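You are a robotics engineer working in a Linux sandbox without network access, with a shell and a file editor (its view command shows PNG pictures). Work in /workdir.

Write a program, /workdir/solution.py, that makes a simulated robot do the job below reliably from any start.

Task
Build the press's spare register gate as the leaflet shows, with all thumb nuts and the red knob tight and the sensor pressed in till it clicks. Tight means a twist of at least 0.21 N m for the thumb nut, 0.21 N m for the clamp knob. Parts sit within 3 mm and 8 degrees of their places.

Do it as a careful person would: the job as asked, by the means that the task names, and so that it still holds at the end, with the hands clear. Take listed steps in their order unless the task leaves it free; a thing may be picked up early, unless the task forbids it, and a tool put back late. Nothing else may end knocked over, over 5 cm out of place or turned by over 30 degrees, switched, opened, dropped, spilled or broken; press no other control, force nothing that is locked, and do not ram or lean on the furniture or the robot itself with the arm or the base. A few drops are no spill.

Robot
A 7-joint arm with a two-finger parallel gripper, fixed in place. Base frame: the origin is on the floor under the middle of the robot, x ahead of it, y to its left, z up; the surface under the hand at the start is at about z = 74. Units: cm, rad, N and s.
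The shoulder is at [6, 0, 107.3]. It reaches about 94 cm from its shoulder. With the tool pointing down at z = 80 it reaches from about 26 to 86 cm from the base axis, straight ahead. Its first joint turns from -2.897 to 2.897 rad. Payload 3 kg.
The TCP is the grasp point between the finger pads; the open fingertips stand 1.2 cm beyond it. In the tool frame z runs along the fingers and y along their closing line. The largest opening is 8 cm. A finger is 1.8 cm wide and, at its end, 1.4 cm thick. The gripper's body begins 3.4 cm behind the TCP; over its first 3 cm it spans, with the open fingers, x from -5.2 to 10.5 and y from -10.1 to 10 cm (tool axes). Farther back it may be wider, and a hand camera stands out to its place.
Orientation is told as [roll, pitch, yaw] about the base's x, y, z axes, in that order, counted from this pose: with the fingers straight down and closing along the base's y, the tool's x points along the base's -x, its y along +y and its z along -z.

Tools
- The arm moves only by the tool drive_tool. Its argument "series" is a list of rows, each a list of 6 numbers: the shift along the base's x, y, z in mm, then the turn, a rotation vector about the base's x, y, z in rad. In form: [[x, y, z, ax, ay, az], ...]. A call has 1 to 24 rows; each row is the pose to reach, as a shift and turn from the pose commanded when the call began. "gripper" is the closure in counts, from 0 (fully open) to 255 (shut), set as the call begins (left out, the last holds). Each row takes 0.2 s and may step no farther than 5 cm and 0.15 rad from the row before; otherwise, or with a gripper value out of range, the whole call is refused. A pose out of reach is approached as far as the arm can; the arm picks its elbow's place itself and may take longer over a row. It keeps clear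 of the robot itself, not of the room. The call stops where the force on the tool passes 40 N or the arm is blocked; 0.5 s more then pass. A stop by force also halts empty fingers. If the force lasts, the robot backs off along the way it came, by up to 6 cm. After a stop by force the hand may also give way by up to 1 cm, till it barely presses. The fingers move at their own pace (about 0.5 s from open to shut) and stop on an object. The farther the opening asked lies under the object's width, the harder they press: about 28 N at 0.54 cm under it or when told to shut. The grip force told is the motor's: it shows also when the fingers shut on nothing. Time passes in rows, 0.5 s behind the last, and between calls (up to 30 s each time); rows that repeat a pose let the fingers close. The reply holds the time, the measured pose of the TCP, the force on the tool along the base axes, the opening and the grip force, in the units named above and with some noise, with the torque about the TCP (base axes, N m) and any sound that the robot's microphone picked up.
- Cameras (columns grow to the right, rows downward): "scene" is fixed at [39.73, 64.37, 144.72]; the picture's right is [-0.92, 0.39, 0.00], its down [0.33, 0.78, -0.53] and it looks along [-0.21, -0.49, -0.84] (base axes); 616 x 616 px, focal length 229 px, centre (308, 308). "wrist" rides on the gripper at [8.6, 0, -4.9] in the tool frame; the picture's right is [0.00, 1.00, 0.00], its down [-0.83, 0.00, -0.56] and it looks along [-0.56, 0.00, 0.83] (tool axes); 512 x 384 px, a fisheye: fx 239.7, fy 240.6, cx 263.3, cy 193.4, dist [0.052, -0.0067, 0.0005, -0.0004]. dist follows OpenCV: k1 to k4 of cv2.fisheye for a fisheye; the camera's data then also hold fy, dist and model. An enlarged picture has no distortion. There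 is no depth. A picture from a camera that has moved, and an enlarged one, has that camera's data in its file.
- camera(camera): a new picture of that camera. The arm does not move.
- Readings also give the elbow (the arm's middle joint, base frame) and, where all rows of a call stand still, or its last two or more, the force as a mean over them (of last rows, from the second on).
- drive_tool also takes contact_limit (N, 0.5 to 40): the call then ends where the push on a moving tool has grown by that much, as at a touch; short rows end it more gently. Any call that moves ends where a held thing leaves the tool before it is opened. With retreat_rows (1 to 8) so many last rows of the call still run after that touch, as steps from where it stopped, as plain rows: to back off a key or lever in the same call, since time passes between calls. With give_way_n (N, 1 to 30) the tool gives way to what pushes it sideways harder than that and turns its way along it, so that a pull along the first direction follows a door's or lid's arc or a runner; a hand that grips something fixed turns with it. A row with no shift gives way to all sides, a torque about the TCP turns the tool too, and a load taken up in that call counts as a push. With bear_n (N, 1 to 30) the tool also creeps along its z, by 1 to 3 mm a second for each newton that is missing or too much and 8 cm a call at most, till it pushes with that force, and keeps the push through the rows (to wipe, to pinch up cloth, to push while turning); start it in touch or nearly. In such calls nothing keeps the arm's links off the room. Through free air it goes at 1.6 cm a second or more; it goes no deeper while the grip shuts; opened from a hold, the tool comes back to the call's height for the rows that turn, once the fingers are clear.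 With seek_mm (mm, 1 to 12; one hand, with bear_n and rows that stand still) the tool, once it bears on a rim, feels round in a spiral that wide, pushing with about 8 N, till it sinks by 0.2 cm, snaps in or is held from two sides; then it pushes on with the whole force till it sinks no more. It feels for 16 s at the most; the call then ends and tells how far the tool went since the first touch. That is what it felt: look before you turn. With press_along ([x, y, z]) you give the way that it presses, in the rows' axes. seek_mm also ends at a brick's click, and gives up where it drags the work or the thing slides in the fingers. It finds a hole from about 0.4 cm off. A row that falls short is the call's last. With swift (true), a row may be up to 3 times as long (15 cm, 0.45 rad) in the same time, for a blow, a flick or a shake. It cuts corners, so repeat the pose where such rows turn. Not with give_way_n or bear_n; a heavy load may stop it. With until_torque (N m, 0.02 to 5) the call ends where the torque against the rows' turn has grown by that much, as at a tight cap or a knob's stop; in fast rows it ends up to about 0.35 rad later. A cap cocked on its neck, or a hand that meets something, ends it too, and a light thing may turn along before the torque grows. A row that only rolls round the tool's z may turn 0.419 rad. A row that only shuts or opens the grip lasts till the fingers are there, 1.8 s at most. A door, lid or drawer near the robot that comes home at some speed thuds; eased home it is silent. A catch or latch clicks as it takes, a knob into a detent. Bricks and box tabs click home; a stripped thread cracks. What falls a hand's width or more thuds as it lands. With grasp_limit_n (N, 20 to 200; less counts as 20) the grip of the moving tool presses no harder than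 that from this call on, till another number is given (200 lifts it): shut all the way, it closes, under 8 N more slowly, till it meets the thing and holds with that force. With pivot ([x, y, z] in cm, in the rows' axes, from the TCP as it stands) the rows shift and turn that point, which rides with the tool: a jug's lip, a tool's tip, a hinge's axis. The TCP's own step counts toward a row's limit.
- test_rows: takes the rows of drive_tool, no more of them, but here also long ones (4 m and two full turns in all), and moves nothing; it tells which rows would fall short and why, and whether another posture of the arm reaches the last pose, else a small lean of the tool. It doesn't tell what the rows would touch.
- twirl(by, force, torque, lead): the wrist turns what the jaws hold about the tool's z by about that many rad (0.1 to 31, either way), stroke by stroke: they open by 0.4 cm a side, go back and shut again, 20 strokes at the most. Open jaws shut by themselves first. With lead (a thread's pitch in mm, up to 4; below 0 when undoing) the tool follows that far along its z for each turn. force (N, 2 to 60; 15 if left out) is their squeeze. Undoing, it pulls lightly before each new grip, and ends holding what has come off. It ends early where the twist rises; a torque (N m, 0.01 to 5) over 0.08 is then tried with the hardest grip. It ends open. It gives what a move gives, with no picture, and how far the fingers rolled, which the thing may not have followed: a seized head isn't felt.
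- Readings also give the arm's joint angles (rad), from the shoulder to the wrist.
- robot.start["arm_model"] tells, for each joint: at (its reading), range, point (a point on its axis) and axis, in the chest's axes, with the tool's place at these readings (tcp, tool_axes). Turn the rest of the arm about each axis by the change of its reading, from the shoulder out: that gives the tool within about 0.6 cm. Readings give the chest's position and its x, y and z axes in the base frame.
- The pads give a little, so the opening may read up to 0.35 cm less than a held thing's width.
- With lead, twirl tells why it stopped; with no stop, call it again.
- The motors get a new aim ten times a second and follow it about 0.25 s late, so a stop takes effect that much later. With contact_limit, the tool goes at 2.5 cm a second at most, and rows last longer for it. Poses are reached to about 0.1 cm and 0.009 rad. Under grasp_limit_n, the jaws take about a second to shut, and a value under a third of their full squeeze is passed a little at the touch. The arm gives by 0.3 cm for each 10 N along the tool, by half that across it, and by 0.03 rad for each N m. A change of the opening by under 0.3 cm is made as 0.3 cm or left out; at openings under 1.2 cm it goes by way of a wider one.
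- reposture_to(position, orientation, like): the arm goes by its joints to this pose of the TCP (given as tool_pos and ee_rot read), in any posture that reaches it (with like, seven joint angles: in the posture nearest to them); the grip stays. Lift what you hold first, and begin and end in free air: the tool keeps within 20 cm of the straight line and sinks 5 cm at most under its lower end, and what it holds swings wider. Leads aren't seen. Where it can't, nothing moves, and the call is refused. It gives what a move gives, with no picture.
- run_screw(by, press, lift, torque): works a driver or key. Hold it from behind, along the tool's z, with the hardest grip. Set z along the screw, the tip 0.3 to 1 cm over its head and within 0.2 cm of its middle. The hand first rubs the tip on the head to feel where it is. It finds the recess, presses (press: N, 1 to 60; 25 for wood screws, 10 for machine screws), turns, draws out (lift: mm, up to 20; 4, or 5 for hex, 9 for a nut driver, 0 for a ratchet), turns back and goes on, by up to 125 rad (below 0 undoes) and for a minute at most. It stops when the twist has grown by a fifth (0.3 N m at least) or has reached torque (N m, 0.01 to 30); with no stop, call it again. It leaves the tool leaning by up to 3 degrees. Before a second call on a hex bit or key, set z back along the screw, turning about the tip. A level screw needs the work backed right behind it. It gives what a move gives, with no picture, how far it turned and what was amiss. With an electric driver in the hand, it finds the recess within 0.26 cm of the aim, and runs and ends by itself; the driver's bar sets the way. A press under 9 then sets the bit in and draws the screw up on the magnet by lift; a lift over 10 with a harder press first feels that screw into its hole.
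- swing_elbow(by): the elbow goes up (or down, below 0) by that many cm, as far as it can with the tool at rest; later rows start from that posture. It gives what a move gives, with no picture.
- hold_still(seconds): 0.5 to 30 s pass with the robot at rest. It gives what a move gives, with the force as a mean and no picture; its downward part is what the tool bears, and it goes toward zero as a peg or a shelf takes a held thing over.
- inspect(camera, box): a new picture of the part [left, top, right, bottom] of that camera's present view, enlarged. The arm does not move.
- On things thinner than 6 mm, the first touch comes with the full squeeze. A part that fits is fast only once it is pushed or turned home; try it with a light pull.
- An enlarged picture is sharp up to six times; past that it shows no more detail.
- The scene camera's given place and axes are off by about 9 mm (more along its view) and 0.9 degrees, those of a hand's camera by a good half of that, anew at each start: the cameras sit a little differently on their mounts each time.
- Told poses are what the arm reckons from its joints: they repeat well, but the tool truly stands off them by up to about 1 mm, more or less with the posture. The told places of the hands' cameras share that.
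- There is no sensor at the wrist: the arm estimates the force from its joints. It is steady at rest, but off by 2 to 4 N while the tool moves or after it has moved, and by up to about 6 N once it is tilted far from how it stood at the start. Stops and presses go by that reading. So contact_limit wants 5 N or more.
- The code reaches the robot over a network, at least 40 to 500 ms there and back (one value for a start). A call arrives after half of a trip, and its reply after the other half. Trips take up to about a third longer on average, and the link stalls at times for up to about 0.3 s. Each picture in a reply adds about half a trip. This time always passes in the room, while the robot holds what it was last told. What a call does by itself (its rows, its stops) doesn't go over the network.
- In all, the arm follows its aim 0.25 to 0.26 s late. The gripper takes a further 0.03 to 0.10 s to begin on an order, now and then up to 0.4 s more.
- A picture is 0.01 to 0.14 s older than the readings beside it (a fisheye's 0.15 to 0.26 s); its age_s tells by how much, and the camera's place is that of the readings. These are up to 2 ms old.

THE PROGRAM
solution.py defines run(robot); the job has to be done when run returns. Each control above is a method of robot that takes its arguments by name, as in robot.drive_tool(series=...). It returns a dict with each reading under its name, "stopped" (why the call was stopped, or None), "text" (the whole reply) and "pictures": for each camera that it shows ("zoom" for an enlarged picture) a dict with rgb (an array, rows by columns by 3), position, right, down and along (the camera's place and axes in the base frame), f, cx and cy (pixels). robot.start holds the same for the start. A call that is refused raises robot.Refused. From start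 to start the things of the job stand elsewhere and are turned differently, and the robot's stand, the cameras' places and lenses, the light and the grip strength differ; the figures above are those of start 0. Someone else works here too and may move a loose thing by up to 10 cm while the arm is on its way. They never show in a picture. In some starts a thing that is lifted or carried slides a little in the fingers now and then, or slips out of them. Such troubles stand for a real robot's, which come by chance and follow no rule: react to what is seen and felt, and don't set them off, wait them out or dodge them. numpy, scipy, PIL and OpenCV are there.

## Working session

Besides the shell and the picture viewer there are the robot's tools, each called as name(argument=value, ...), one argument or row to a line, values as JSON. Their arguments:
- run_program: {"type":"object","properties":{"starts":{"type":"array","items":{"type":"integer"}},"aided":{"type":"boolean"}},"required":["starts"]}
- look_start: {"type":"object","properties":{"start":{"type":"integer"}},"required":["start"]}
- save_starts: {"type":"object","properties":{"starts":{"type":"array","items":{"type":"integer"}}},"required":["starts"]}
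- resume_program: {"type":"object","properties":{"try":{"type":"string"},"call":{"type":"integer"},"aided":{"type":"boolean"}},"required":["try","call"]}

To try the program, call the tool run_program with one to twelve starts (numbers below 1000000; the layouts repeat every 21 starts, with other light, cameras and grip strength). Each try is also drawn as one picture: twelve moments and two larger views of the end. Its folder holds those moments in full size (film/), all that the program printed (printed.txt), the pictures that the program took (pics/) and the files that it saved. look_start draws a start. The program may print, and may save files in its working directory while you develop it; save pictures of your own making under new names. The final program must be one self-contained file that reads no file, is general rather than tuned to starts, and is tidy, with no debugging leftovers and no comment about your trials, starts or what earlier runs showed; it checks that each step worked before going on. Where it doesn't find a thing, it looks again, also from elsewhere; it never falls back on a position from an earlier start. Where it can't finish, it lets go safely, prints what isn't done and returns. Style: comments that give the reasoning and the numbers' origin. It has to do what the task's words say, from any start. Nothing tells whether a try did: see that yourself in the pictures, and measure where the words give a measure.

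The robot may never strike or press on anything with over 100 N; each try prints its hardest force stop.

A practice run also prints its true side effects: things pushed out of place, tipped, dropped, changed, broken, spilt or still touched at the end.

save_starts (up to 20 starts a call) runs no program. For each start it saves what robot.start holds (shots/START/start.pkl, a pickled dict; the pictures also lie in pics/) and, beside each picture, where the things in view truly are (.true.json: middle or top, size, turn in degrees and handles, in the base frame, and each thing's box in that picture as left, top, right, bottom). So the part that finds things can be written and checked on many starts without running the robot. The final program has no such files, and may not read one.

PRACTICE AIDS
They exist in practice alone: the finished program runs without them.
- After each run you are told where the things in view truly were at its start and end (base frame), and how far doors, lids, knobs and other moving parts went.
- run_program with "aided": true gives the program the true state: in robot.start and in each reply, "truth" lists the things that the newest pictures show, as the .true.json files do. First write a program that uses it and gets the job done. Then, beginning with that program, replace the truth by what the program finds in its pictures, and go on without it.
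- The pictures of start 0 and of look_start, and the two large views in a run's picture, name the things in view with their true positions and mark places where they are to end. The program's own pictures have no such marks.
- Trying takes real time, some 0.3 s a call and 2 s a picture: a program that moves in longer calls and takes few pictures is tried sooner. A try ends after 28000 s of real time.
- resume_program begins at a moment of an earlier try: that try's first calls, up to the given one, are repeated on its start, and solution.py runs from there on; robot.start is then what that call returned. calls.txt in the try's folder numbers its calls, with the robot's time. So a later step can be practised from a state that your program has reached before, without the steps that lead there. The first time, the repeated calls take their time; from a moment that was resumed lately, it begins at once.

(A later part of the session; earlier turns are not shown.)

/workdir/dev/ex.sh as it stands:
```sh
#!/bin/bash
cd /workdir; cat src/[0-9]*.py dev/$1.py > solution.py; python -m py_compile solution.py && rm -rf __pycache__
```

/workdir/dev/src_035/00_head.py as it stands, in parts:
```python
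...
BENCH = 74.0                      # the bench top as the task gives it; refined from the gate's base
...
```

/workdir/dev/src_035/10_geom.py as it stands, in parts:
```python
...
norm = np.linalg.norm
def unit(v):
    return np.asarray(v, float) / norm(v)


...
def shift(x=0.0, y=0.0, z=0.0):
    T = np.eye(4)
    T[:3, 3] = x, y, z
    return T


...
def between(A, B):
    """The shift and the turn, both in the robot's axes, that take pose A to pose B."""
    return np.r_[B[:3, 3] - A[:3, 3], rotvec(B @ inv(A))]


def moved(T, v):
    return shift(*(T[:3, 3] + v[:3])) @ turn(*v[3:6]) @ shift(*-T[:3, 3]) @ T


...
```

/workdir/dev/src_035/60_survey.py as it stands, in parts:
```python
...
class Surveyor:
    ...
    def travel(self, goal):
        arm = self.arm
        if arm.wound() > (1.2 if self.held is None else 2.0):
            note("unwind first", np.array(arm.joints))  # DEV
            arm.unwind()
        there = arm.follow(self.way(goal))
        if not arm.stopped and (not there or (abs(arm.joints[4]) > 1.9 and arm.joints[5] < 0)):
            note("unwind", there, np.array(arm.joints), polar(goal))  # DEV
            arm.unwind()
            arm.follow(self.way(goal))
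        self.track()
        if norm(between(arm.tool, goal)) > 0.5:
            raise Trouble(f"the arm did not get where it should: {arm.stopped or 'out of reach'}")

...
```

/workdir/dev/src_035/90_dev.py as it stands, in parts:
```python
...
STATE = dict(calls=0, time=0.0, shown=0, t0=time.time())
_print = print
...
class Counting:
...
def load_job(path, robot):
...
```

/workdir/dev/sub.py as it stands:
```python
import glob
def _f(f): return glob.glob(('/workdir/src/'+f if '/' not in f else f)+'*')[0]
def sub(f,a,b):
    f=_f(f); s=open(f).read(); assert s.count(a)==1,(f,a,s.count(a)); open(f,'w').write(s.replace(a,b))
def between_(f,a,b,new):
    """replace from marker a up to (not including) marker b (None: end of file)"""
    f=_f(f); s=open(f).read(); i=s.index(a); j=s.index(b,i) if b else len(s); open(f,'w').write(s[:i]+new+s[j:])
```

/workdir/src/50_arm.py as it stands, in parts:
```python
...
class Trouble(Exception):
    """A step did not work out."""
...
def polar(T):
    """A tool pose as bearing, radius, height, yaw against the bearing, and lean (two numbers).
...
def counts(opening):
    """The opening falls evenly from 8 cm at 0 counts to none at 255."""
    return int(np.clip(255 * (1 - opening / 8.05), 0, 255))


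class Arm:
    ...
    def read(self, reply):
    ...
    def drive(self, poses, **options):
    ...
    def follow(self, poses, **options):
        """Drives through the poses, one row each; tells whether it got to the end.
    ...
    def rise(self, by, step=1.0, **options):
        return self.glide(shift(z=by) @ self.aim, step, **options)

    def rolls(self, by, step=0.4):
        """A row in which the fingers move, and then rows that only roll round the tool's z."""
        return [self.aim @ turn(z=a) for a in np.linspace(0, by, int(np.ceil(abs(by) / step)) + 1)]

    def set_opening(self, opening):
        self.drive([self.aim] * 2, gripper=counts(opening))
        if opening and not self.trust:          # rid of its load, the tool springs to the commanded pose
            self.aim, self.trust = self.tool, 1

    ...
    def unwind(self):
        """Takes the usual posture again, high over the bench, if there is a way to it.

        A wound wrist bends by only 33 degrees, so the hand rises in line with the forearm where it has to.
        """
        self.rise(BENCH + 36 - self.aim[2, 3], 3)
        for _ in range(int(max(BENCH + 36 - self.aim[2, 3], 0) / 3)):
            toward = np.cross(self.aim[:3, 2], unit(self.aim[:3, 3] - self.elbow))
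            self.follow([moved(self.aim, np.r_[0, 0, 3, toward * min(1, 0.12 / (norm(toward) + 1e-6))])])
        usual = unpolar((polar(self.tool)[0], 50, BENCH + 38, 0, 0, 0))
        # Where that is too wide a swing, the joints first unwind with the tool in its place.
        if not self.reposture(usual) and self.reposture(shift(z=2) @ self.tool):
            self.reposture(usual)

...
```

```bash
cd /workdir && python - <<'EOF'
exec(open('dev/sub.py').read())
sub('50','''        for _ in range(int(max(BENCH + 36 - self.aim[2, 3], 0) / 3)):
            toward = np.cross(self.aim[:3, 2], unit(self.aim[:3, 3] - self.elbow))
            self.follow([moved(self.aim, np.r_[0, 0, 3, toward * min(1, 0.12 / (norm(toward) + 1e-6))])])
''','''        for _ in range(15):
            if self.aim[2, 3] < BENCH + 33:
                toward = np.cross(self.aim[:3, 2], unit(self.aim[:3, 3] - self.elbow))
                self.follow([moved(self.aim, np.r_[0, 0, 3, toward * min(1, 0.12 / (norm(toward) + 1e-6))])])
''')
EOF
dev/ex.sh eunw
```

```text
(no output)
```

resume_program(
  try="035_start24",
  call=657,
)

```text
start 24: the program ran to its end; ended at 1318 s after 14 calls; force stops 0; side effects: gate jogger is still touched; picture: runs/040_start24/film.png
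truly, at the start (base frame, cm): drive roller middle [16.0, 70.4, 76.6], turned 37.0 degrees; pinch roller middle [12.4, 75.2, 76.6], turned 37.0 degrees; bridge bar middle [10.3, 43.1, 74.6], turned -42.0 degrees; head stop bar middle [22.5, 64.7, 74.7], turned 41.0 degrees; stop finger middle [55.1, 39.4, 76.6], turned -44.0 degrees; stop finger middle [59.1, 35.5, 76.6], turned -44.0 degrees; stop finger middle [63.2, 31.6, 76.6], turned -44.0 degrees; stop finger middle [67.2, 27.8, 76.6], turned -44.0 degrees; bearing block middle [49.0, 20.1, 76.2], turned 152.0 degrees; pinch spring middle [44.7, 24.5, 75.0], turned 85.0 degrees; bearing block middle [68.2, 46.4, 76.2], turned -38.0 degrees; pinch spring middle [43.3, 28.2, 75.0], turned 117.0 degrees; side guide middle [39.1, 19.9, 74.7], turned 112.0 degrees; jogger pad middle [31.3, 24.2, 75.1], turned -12.0 degrees; clamp knob middle [59.2, 44.7, 74.8], turned -148.0 degrees; sheet sensor middle [56.6, 0.9, 75.1], turned -169.0 degrees
truly, at the end (base frame, cm): drive roller middle [33.6, 47.7, 76.4], turned -45.0 degrees; pinch roller middle [33.7, 47.7, 78.8], turned -45.0 degrees; bridge bar middle [32.2, 46.4, 85.5], turned -45.0 degrees; head stop bar middle [38.4, 52.5, 76.7], turned -45.0 degrees; stop finger middle [39.8, 51.1, 78.0], turned -45.0 degrees; stop finger middle [42.6, 48.3, 78.0], turned -45.0 degrees; stop finger middle [37.0, 53.9, 78.0], turned -45.0 degrees; stop finger middle [34.1, 56.7, 78.0], turned -45.0 degrees; bearing block middle [25.9, 55.5, 81.6], turned -135.0 degrees; bearing block middle [41.3, 40.0, 81.6], turned 135.0 degrees; side guide middle [39.1, 19.9, 74.7], turned 112.0 degrees; jogger pad middle [19.3, 48.3, 111.3], turned -15.0 degrees; clamp knob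 middle [59.2, 44.7, 74.8], turned -148.0 degrees; sheet sensor middle [30.9, 45.1, 85.9], turned -81.0 degrees; thumb nut middle [46.0, 44.8, 78.2], turned -113.0 degrees; thumb nut middle [24.3, 57.0, 86.9], turned -54.0 degrees
False [ 0.215 -0.511  1.244  2.379  2.377 -0.009 -1.475] [  1.302  51.609 109.5    -0.544   0.324  -0.967] 1.74
True [ 0.269 -0.517  0.855  2.684 -0.747 -0.326  1.36 ] [  1.302  51.64  111.51   -0.544   0.324  -0.965] 1.74
True [ 1.223 -0.178  0.075  2.142  0.016  1.176 -0.014] [  1.302  50.    112.03    0.002   0.      0.   ] 1.74
```

```bash
cd /workdir && grep -n "=====" runs/035_start21/log.txt | tr '\n' ' ' | cut -c1-1500; ls runs/035_start21/state*; sed -n '/^\[62[0-9]/,/^\[640/p' runs/035_start21/log.txt | cut -c1-200; python - <<'EOF'
exec(open('dev/sub.py').read())
sub('60','''            raise Trouble(f"the arm did not get where it should: {arm.stopped or 'out of reach'}")''','''            raise Trouble(f"a move ended early ({(arm.stopped or 'out of reach').split(';')[0]})")''')
EOF
```

```text
22:[32 89s] ===== head stop bar real 169s 33:[49 129s] ===== left bar nut real 207s 55:[128 273s] ===== right bar nut real 325s 83:[249 476s] ===== stop finger 1 real 483s 94:[266 501s] ===== stop finger 2 real 506s 107:[285 530s] ===== stop finger 3 real 538s 118:[302 554s] ===== stop finger 4 real 561s 129:[319 579s] ===== drive roller real 585s 140:[337 615s] ===== pinch roller real 617s 151:[355 650s] ===== left block real 649s 162:[372 677s] ===== right block real 675s 190:[428 795s] ===== left spring real 779s 210:[473 899s] ===== right spring real 879s 221:[491 927s] ===== bridge bar real 909s 232:[509 961s] ===== left bridge nut real 938s 253:[566 1083s] ===== right bridge nut real 1050s 283:[639 1250s] ===== sheet sensor real 1194s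 320:[706 1395s] ===== jogger pad real 1329s 331:[723 1420s] ===== side guide real 1351s 342:[740 1443s] ===== clamp knob real 1372s 368:[830 1594s] ===== review real 1504s 
runs/035_start21/state032.pkl
runs/035_start21/state049.pkl
runs/035_start21/state128.pkl
runs/035_start21/state249.pkl
runs/035_start21/state266.pkl
runs/035_start21/state285.pkl
runs/035_start21/state302.pkl
runs/035_start21/state319.pkl
runs/035_start21/state337.pkl
runs/035_start21/state355.pkl
runs/035_start21/state372.pkl
runs/035_start21/state428.pkl
runs/035_start21/state473.pkl
runs/035_start21/state491.pkl
runs/035_start21/state509.pkl
runs/035_start21/state566.pkl
runs/035_start21/state639.pkl
runs/035_start21/state706.pkl
runs/035_start21/state723.pkl
runs/035_start21/state740.pkl
runs/035_start21/state830.pkl
[623 1223s]   stroke 2.363 torque grew by the amount asked; th [ 1.2 -0.5  1. ] 0.03 2.66 0.155
[625 1225s] sits right bridge nut 0.797 0.823 [-0.062  0.016  0.116] [ 0.001  0.    -0.   ] 
[626 1227s]   stroke 0.429 torque grew by the amount asked; th [-0.3 -2.2  0. ] 0.11 2.7 0.116
[628 1230s]   stroke 0.37 torque grew by the amount asked; th [-0.2 -1.8  0.9] -0.08 2.68 0.108
[630 1231s] sits right bridge nut 0.794 0.789 [-0.093 -0.013  0.092] [ 0.003 -0.005  0.   ] 
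[631 1235s]   stroke 2.986  [-0.8 -1.6 -0.3] 0.22 2.67 0.092
[633 1242s]   stroke 2.994  [ 0.2 -3.  -0.4] 0.46 2.67 0.033
[635 1245s] STOP stopped in row 5: the force on the tool passed its limit at 40 N (the readings are from after the stop); the commanded pose is now the measured one
[635 1246s]   stroke 0.798 adings are from after the stop); th [ 1.4 -0.2 -0.8] -0.07 2.66 0
[637 1248s] sits right bridge nut 0.785 0.777 [-0.084 -0.085  0.07 ] [ 0.001 -0.005  0.   ] 
[638 1249s]   tight 1 0.07 43.178 3.0
[639 1250s] ===== sheet sensor real 1194s
[639 1250s] plan sheet sensor 0.528 [74.711 40.769 75.077] pitch 15.122 [12.166 60.099 75.028]
[642 1257s] far 0.749 [ 0.003  0.216  0.002 -0.    -0.     0.028]
[644 1259s] near 0.9 [ 0.003  0.205 -0.003 -0.    -0.003  0.025] low 0.064 
[645 1262s] down None [ 0.025  0.03   0.084  0.    -0.002  0.002] [ 0.3 -0.2 -0.3]
[646 1263s] shut 2.06 2.2 [ 0.1 -0.1 -0.9] 41.4
[648 1264s] in hand 0.607 [-0.013 -0.037 -0.005] 0.021 2.06 
[649 1264s] STOP stopped in row 24: the held thing left the tool; the commanded pose is now the measured one
[649 1271s] PRINT sheet sensor: the arm did not get where it should: stopped in row 24: the held thing left the tool; the commanded pose is now the measured one
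[650 1271s] STOP stopped in row 1: the held thing left the tool; the commanded pose is now the measured one
[658 1289s] maybe sheet sensor 0.265
[665 1309s]   study 0.726 0.165 [-0.936 -0.748  0.178  0.294 -0.293  0.   ]
[665 1309s] verify sheet sensor [-14.337  22.661   2.733] [-13.393  22.512   2.815] [-0.171  0.365 -0.915] 0.726 
[665 1309s] plan sheet sensor 1.849 [11.691 57.493 76.742] pitch 51.31 [12.166 60.099 75.028]
[668 1325s] far 0.809 [-0.067  0.003 -0.004  0.    -0.     0.007]
[670 1327s] near 0.634 [-0.074 -0.013 -0.03   0.004 -0.003 -0.024] low -0.012 
[671 1330s] down None [ 0.005  0.018 -0.004  0.003  0.003 -0.001] [-1.3 -0.9  0.7]
[672 1331s] shut 2.06 2.2 [-1.4 -1.   0.8] 41.3
[674 1333s] in hand 0.568 [-0.004 -0.048  0.029] 0.007 2.06 
[676 1337s] in hand 0.654 [ 0.001 -0.011  0.01 ] 0.009 2.06 
[677 1340s] set down stopped in row 7: the force on the tool changed by as much as was asked; the commanded pose now lies on the row's line, as far along as the tool got [-0.004  0.01   0.085  0.    -
[679 1343s] plan sheet sensor 2.664 [10.203 58.103 75.028] pitch 45.0 False
[682 1347s] far 0.681 [-0.097  0.023 -0.001 -0.     0.     0.015]
[684 1349s] near 0.836 [-0.12   0.044  0.013 -0.001  0.001  0.016] low 0.031 
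[685 1352s] down None [ 0.004  0.027 -0.028 -0.002  0.004  0.001] [-1.5 -0.9  0.2]
[686 1353s] shut 2.07 2.2 [-1.5 -0.9  0.1] 40.9
[688 1355s] in hand 0.8 [-0.007  0.022 -0.002] -0.006 2.07 
[690 1360s] in hand 0.73 [-0.013  0.001 -0.014] 0.007 2.07 
[691 1360s] carrier 0.904 [-0.191 -0.033  0.023] [ 0.001  0.    -0.001]
[693 1365s] lowered False [ 0.058 -0.04   1.471 -0.002  0.001  0.002] [ 0.8  0.6 -0.5]
[694 1365s] in hand 0.746 [ 0.001 -0.008 -0.   ] 0.004 2.06 
[695 1376s] sought stopped in row 2: it [ 0.098 -0.12  -0.099  0.02   0.006 -0.002] [ 1.4  1.2 -0.3]
[698 1378s] sits sheet sensor 0.77 0.842 [-0.208 -0.084  0.175] [ 0.005  0.    -0.001] 
[701 1387s] pressed 14 [ 0.037  0.034  0.27  -0.001 -0.001  0.   ] [-0.7 -1.5  3. ] []
[703 1388s] PRINT 703 heard: snap
[703 1393s] pressed 23 [ 0.007 -0.066  0.15  -0.003 -0.002 -0.002] [-1.2 -4.3  4.2] ['heard: snap']
[706 1395s] sits sheet sensor 0.986 0.589 [-0.098 -0.055  0.022] [ 0.002  0.008 -0.   ] 
[706 1395s] ===== jogger pad real 1329s
[706 1395s] plan jogger pad 0.453 [34.372 26.303 75.019] pitch 15.0 False
[709 1400s] far 0.991 [0.052 0.172 0.065 0.    0.    0.003]
[711 1402s] near 0.981 [0.063 0.156 0.104 0.005 0.003 0.003] low 0.094 
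[712 1405s] down None [ 0.035  0.029  0.025  0.004 -0.001  0.002] [ 0.3 -0.2  2. ]
[713 1406s] shut 1.73 1.8 [ 0.3 -0.1  1.8] 40.8
[715 1408s] in hand 0.957 [-0.016 -0.081 -0.007] 0.012 1.73 
[717 1413s] in hand 0.942 [ 0.    -0.003 -0.007] -0.004 1.73 
[718 1413s] carrier 0.815 [ 0.035 -0.046  0.065] [-0.001 -0.001  0.   ]
[720 1417s] lowered True [0.027 0.036 0.042 0.003 0.001 0.   ] [-0.3 -1.3  3.4]
[723 1420s] sits jogger pad 0.929 0.944 [ 0.048 -0.017  0.09 ] [-0.003 -0.009  0.015] 
[723 1420s] ===== side guide real 1351s
[723 1420s] plan side guide 0.587 [23.469 38.499 74.603] pitch 0.006 False
[726 1424s] far 0.983 [ 0.042  0.05   0.049  0.    -0.     0.003]
[728 1426s] near 0.96 [ 0.022  0.038  0.111 -0.     0.001  0.004] low 0.096 
[729 1428s] down None [ 0.007 -0.006  0.055 -0.003 -0.003 -0.   ] [-1.   0.3  0. ]
[730 1430s] shut 2.35 2.4 [-2.3 -1.6  7.1] 41.2
[732 1431s] in hand 0.937 [-0.006 -0.042  0.015] -0.002 2.35 
[734 1434s] in hand 0.833 [-0.007  0.006 -0.068] 0.028 2.35 
[735 1434s] carrier 0.895 [-0.042 -0.022  0.047] [-0.    -0.001 -0.   ]
[737 1440s] lowered False [-0.025  0.021  0.145  0.004  0.004 -0.002] [-1.  -0.3 -1.4]
[740 1443s] sits side guide 0.939 0.788 [-0.036 -0.023  0.129] [ 0.002 -0.     0.001] 
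[740 1443s] ===== clamp knob real 1372s
[740 1443s] plan clamp knob 0.923 [49.528 15.259 74.724] pitch 0.001 False
[743 1447s] far 0.886 [ 0.09  -0.008  0.026 -0.    -0.    -0.   ]
[745 1449s] near 0.854 [ 0.074 -0.002  0.054  0.     0.001 -0.   ] low 0.063 
[746 1452s] down None [ 0.046  0.014  0.022 -0.003 -0.002  0.002] [-0.3  0.1  0.7]
[747 1453s] shut 3.04 3.2 [-0.3  0.2  0.6] 41.1
[749 1454s] in hand 0.958 [ 0.033 -0.053  0.022] 0.002 3.04 
[751 1459s] in hand 0.907 [ 0.004 -0.013 -0.   ] -0.003 3.04 
[752 1459s] carrier 0.809 [-0.061  0.054  0.002] [ 0.001 -0.001  0.   ]
[754 1463s] lowered False [ 0.006 -0.011 -0.162 -0.002 -0.002 -0.002] [ 0.5 -0.5  0.9]
[758 1467s] sits clamp knob 0.946 0.807 [-0.126 -0.063  0.663] [-0.001  0.005  0.   ] 
[774 1498s] sits clamp knob 0.849 0.915 [-0.059  0.063  0.476] [-0.    -0.001  0.   ] 
[789 1525s] sits clamp knob 0.886 0.914 [-0.058  0.033  0.295] [-0.002 -0.001  0.   ] 
[804 1552s] sits clamp knob 0.869 0.925 [0.003 0.008 0.127] [-0.001 -0.003  0.   ] 
[811 1565s]   stroke 0.699 torque grew by the amount asked; th [-1.2  0.9  0.9] -0.08 3.04 0.037
[813 1568s]   stroke 0.288 torque grew by the amount asked; th [-1.  0.  0.] -0.28 3.06 0.023
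[815 1571s]   stroke 0.079 torque grew by the amount asked; th [-1.1  1.1 -0.8] -0.2 3.04 0.018
[817 1572s] sits clamp knob 0.881 0.935 [-0.062  0.045  0.064] [-0.001 -0.003  0.   ] 
[818 1574s]   stroke 0.486 torque grew by the amount asked; th [ 0.  -1.3 -0.3] -0.11 3.1 0.064
[820 1578s]   stroke 1.494  [-0.5  0.7  0.5] 0.07 3.06 0.055
[822 1580s] STOP stopped in row 4: the force on the tool passed its limit at 40 N (the readings are from after the stop); the commanded pose is now the measured one
[822 1582s]   stroke 0.607 adings are from after the stop); th [-0.6 -1.   0.8] -0.02 3.1 0.025
[824 1586s]   stroke 1.485 torque grew by the amount asked; th [1.6 0.4 0.9] 0.06 3.04 0.013
[826 1590s]   stroke 1.001 torque grew by the amount asked; th [-0.2  1.1 -0.1] -0.09 3.08 0
[828 1592s] sits clamp knob 0.912 0.93 [-0.077  0.034  0.057] [-0.003 -0.001  0.   ] 
[829 1593s]   tight 1 0.057 42.917 1.5
[830 1594s] ===== review real 1504s
[837 1610s] sits left bar nut 0.787 0.964 [ 0.041 -0.012  0.025] [-0.003  0.007 -0.   ] 
[837 1610s] sits right bar nut 0.919 0.908 [-0.032 -0.026  0.08 ] [0.003 0.004 0.   ] 
[837 1610s] sits stop finger 1 0.868 0.563 [-0.037 -0.073 -0.041] [ 0.003 -0.004 -0.001] 
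[837 1610s] sits stop finger 2 0.914 0.523 [-0.058  0.011 -0.056] [ 0.    -0.001  0.001] 
[837 1610s] sits stop finger 3 0.847 0.664 [-0.051 -0.026 -0.056] [ 0.003 -0.003  0.003] 
[837 1610s] sits stop finger 4 0.866 0.73 [-0.03  -0.023 -0.075] [-0.007 -0.006 -0.002] 
[837 1610s] sits left bridge nut 0.735 0.833 [0.021 0.004 0.041] [-0.003 -0.008 -0.   ] 
[837 1610s] sits right bridge nut 0.817 0.852 [-0.012 -0.009  0.057] [ 0.001 -0.     0.   ] 
[837 1610s] sits sheet sensor 0.884 0.734 [-0.019 -0.144  0.028] [ 0.009  0.012 -0.   ] 
[837 1610s] sits jogger pad 0.893 0.972 [-0.    -0.047  0.055] [-0.002  0.     0.017] 
[837 1610s] sits clamp knob 0.795 0.851 [-0.007 -0.019  0.031] [-0.002 -0.001  0.   ] 
[839 1615s] PRINT The gate is built.
[839 1615s] PRINT real 1518s
```

```bash
cd /workdir && cat > dev/estroke.py <<'EOF'


def run(robot):
    s = robot.start
    job = load_job("/workdir/runs/035_start21/state639.pkl", Counting(robot))
    arm = job.arm
    arm.read(s); arm.aim = arm.tool
    start = arm.tool
    opts = eval(open("/workdir/dev/opts.txt").read())
    for i in range(14):
        back = polar(arm.aim)[3] - polar(start)[3]
        arm.follow(arm.rolls(back) + [start], gripper=counts(3.6))
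        before = arm.tool; t = STATE["time"]
        arm.drive(arm.rolls(2.9), gripper=255, **opts)
        _print(round(abs(between(before, arm.tool)[5]), 2), round(STATE["time"] - t, 1), (arm.stopped or "")[18:70], arm.force, arm.torque[2], arm.opening)
        start = shift(*0.3 * (arm.tool - start)[:2, 3]) @ start
    arm.set_opening(3.6); arm.rise(3)
EOF
echo 'dict(until_torque=0.7)' > dev/opts.txt; dev/ex.sh estroke
```

```text
(no output)
```

resume_program(
  try="035_start21",
  call=637,
)

```text
start 21: the program ran to its end; ended at 1328 s after 30 calls; force stops 5, the hardest at 40 N; side effects: none; picture: runs/041_start21/film.png
truly, at the start (base frame, cm): drive roller middle [12.2, 78.8, 76.6], turned 38.0 degrees; pinch roller middle [8.5, 83.5, 76.6], turned 38.0 degrees; bridge bar middle [15.6, 69.2, 74.6], turned 46.0 degrees; head stop bar middle [24.2, 66.4, 74.7], turned 50.0 degrees; stop finger middle [61.7, 41.8, 76.6], turned -51.0 degrees; stop finger middle [65.2, 37.5, 76.6], turned -51.0 degrees; stop finger middle [68.7, 33.1, 76.6], turned -51.0 degrees; stop finger middle [72.2, 28.8, 76.6], turned -51.0 degrees; bearing block middle [73.8, 51.4, 76.2], turned -135.0 degrees; pinch spring middle [52.4, 20.3, 75.0], turned -118.0 degrees; bearing block middle [51.5, 25.5, 76.2], turned -133.0 degrees; pinch spring middle [63.9, 47.6, 75.0], turned -110.0 degrees; side guide middle [23.4, 38.6, 74.7], turned 129.0 degrees; jogger pad middle [34.4, 26.4, 75.1], turned 46.0 degrees; clamp knob middle [49.6, 15.3, 74.8], turned -62.0 degrees; sheet sensor middle [74.7, 40.8, 75.1], turned 176.0 degrees
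truly, at the end (base frame, cm): drive roller middle [37.2, 51.3, 76.4], turned 135.0 degrees; pinch roller middle [37.1, 51.2, 78.8], turned -45.0 degrees; bridge bar middle [35.8, 49.8, 85.5], turned -45.0 degrees; head stop bar middle [41.9, 56.1, 76.7], turned -45.0 degrees; stop finger middle [43.3, 54.7, 78.0], turned -45.0 degrees; stop finger middle [40.5, 57.4, 78.0], turned -45.0 degrees; stop finger middle [37.7, 60.3, 78.0], turned -45.0 degrees; stop finger middle [46.2, 51.8, 78.0], turned -45.0 degrees; bearing block middle [44.9, 43.6, 81.6], turned -135.0 degrees; bearing block middle [29.5, 59.0, 81.6], turned -135.0 degrees; pinch spring middle [44.9, 43.7, 83.8], turned 100.0 degrees; side guide middle [23.4, 38.6, 74.7], turned 129.0 degrees; jogger pad middle [34.4, 26.4, 75.1], turned 46.0 degrees; clamp knob middle [49.6, 15.3, 74.8], turned -62.0 degrees; sheet sensor middle [74.7, 40.8, 75.1], turned 176.0 degrees; thumb nut middle [27.9, 60.5, 86.9], turned 119.0 degrees
2.9 3.4  [ 0.3  1.5 -0.5] -0.25 2.67
1.57 2.6 the force on the tool passed its limit at 40 N (the  [ 0.9  0.4 -0.7] -0.12 2.71
1.1 1.9 the force on the tool passed its limit at 40 N (the  [ 0.6 -1.  -0.4] 0.13 2.71
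2.91 3.8  [-0.5 -0.7 -0.1] -0.09 2.68
1.64 2.6 the force on the tool passed its limit at 40 N (the  [-1.4 -0.7 -0.5] -0.03 2.71
2.91 4.6  [ 0.   1.4 -0.9] -0.1 2.68
2.91 3.4  [-3.2  0.3 -0.1] -0.2 2.68
2.91 2.6  [-2.3  1.8 -0.3] -0.24 2.68
2.9 4.6  [-0.4  0.4 -0.2] -0.03 2.68
2.9 3.4  [-0.1 -0.1 -0.3] -0.05 2.7
0.39 1.5 the force on the tool passed its limit at 40 N (the  [ 0.5 -1.8  0.9] -0.06 2.66
2.9 3.8  [-1.1 -0.8  0.6] -0.06 2.7
2.91 4.2  [ 0.5 -1.3  0. ] -0.02 2.7
2.9 3.4  [-0.4 -0.8  0.7] -0.04 2.7
```

```bash
cd /workdir && echo 'dict(until_torque=0.7, contact_limit=15)' > dev/opts.txt
```

```text
(no output)
```

resume_program(
  try="035_start21",
  call=637,
)

```text
start 21: the program ran to its end; ended at 1329 s after 30 calls; force stops 0; side effects: none; picture: runs/042_start21/film.png
truly, at the start (base frame, cm): drive roller middle [12.2, 78.8, 76.6], turned 38.0 degrees; pinch roller middle [8.5, 83.5, 76.6], turned 38.0 degrees; bridge bar middle [15.6, 69.2, 74.6], turned 46.0 degrees; head stop bar middle [24.2, 66.4, 74.7], turned 50.0 degrees; stop finger middle [61.7, 41.8, 76.6], turned -51.0 degrees; stop finger middle [65.2, 37.5, 76.6], turned -51.0 degrees; stop finger middle [68.7, 33.1, 76.6], turned -51.0 degrees; stop finger middle [72.2, 28.8, 76.6], turned -51.0 degrees; bearing block middle [73.8, 51.4, 76.2], turned -135.0 degrees; pinch spring middle [52.4, 20.3, 75.0], turned -118.0 degrees; bearing block middle [51.5, 25.5, 76.2], turned -133.0 degrees; pinch spring middle [63.9, 47.6, 75.0], turned -110.0 degrees; side guide middle [23.4, 38.6, 74.7], turned 129.0 degrees; jogger pad middle [34.4, 26.4, 75.1], turned 46.0 degrees; clamp knob middle [49.6, 15.3, 74.8], turned -62.0 degrees; sheet sensor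 middle [74.7, 40.8, 75.1], turned 176.0 degrees
truly, at the end (base frame, cm): drive roller middle [37.2, 51.3, 76.4], turned 135.0 degrees; pinch roller middle [37.1, 51.2, 78.8], turned -45.0 degrees; bridge bar middle [35.8, 49.8, 85.5], turned -45.0 degrees; head stop bar middle [41.9, 56.1, 76.7], turned -45.0 degrees; stop finger middle [43.3, 54.7, 78.0], turned -45.0 degrees; stop finger middle [40.5, 57.4, 78.0], turned -45.0 degrees; stop finger middle [37.7, 60.3, 78.0], turned -45.0 degrees; stop finger middle [46.2, 51.8, 78.0], turned -45.0 degrees; bearing block middle [44.9, 43.6, 81.6], turned -135.0 degrees; bearing block middle [29.5, 59.0, 81.6], turned -135.0 degrees; pinch spring middle [44.9, 43.7, 83.8], turned 100.0 degrees; side guide middle [23.4, 38.6, 74.7], turned 129.0 degrees; jogger pad middle [34.4, 26.4, 75.1], turned 46.0 degrees; clamp knob middle [49.6, 15.3, 74.8], turned -62.0 degrees; sheet sensor middle [74.7, 40.8, 75.1], turned 176.0 degrees; thumb nut middle [27.9, 60.5, 86.9], turned 119.0 degrees
1.58 2.6 the force on the tool changed by as much as was aske [-1.3  0.  -0.2] -0.21 2.68
2.9 3.8  [ 0.8  0.8 -0.2] -0.15 2.67
2.91 3.5  [-1.5  1.3  0. ] -0.23 2.67
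2.91 3.5  [-4.2  1.7 -0.5] -0.18 2.67
2.91 3.4  [-4.7 -0.3  0.5] -0.15 2.67
1.01 2.3 the force on the tool changed by as much as was aske [ 1.  -1.5  0.7] -0.1 2.73
0.81 1.8 the force on the tool changed by as much as was aske [-0.9  0.6 -0.5] -0.24 2.67
0.76 1.8 the force on the tool changed by as much as was aske [-0.1  1.5  0.2] -0.18 2.67
2.91 3.4  [-0.3  2.9 -0.5] 0.08 2.67
2.9 3.5  [0.  0.4 0.3] -0.27 2.67
2.9 3.8  [-0.8 -0.6  0.1] -0.18 2.67
2.9 3.8  [-0.2 -0.2  2.5] -0.08 2.66
2.9 3.8  [ 0.4 -0.3 -0.4] -0.18 2.68
2.91 4.0  [-0.2 -0.9  0. ] -0.01 2.68
```

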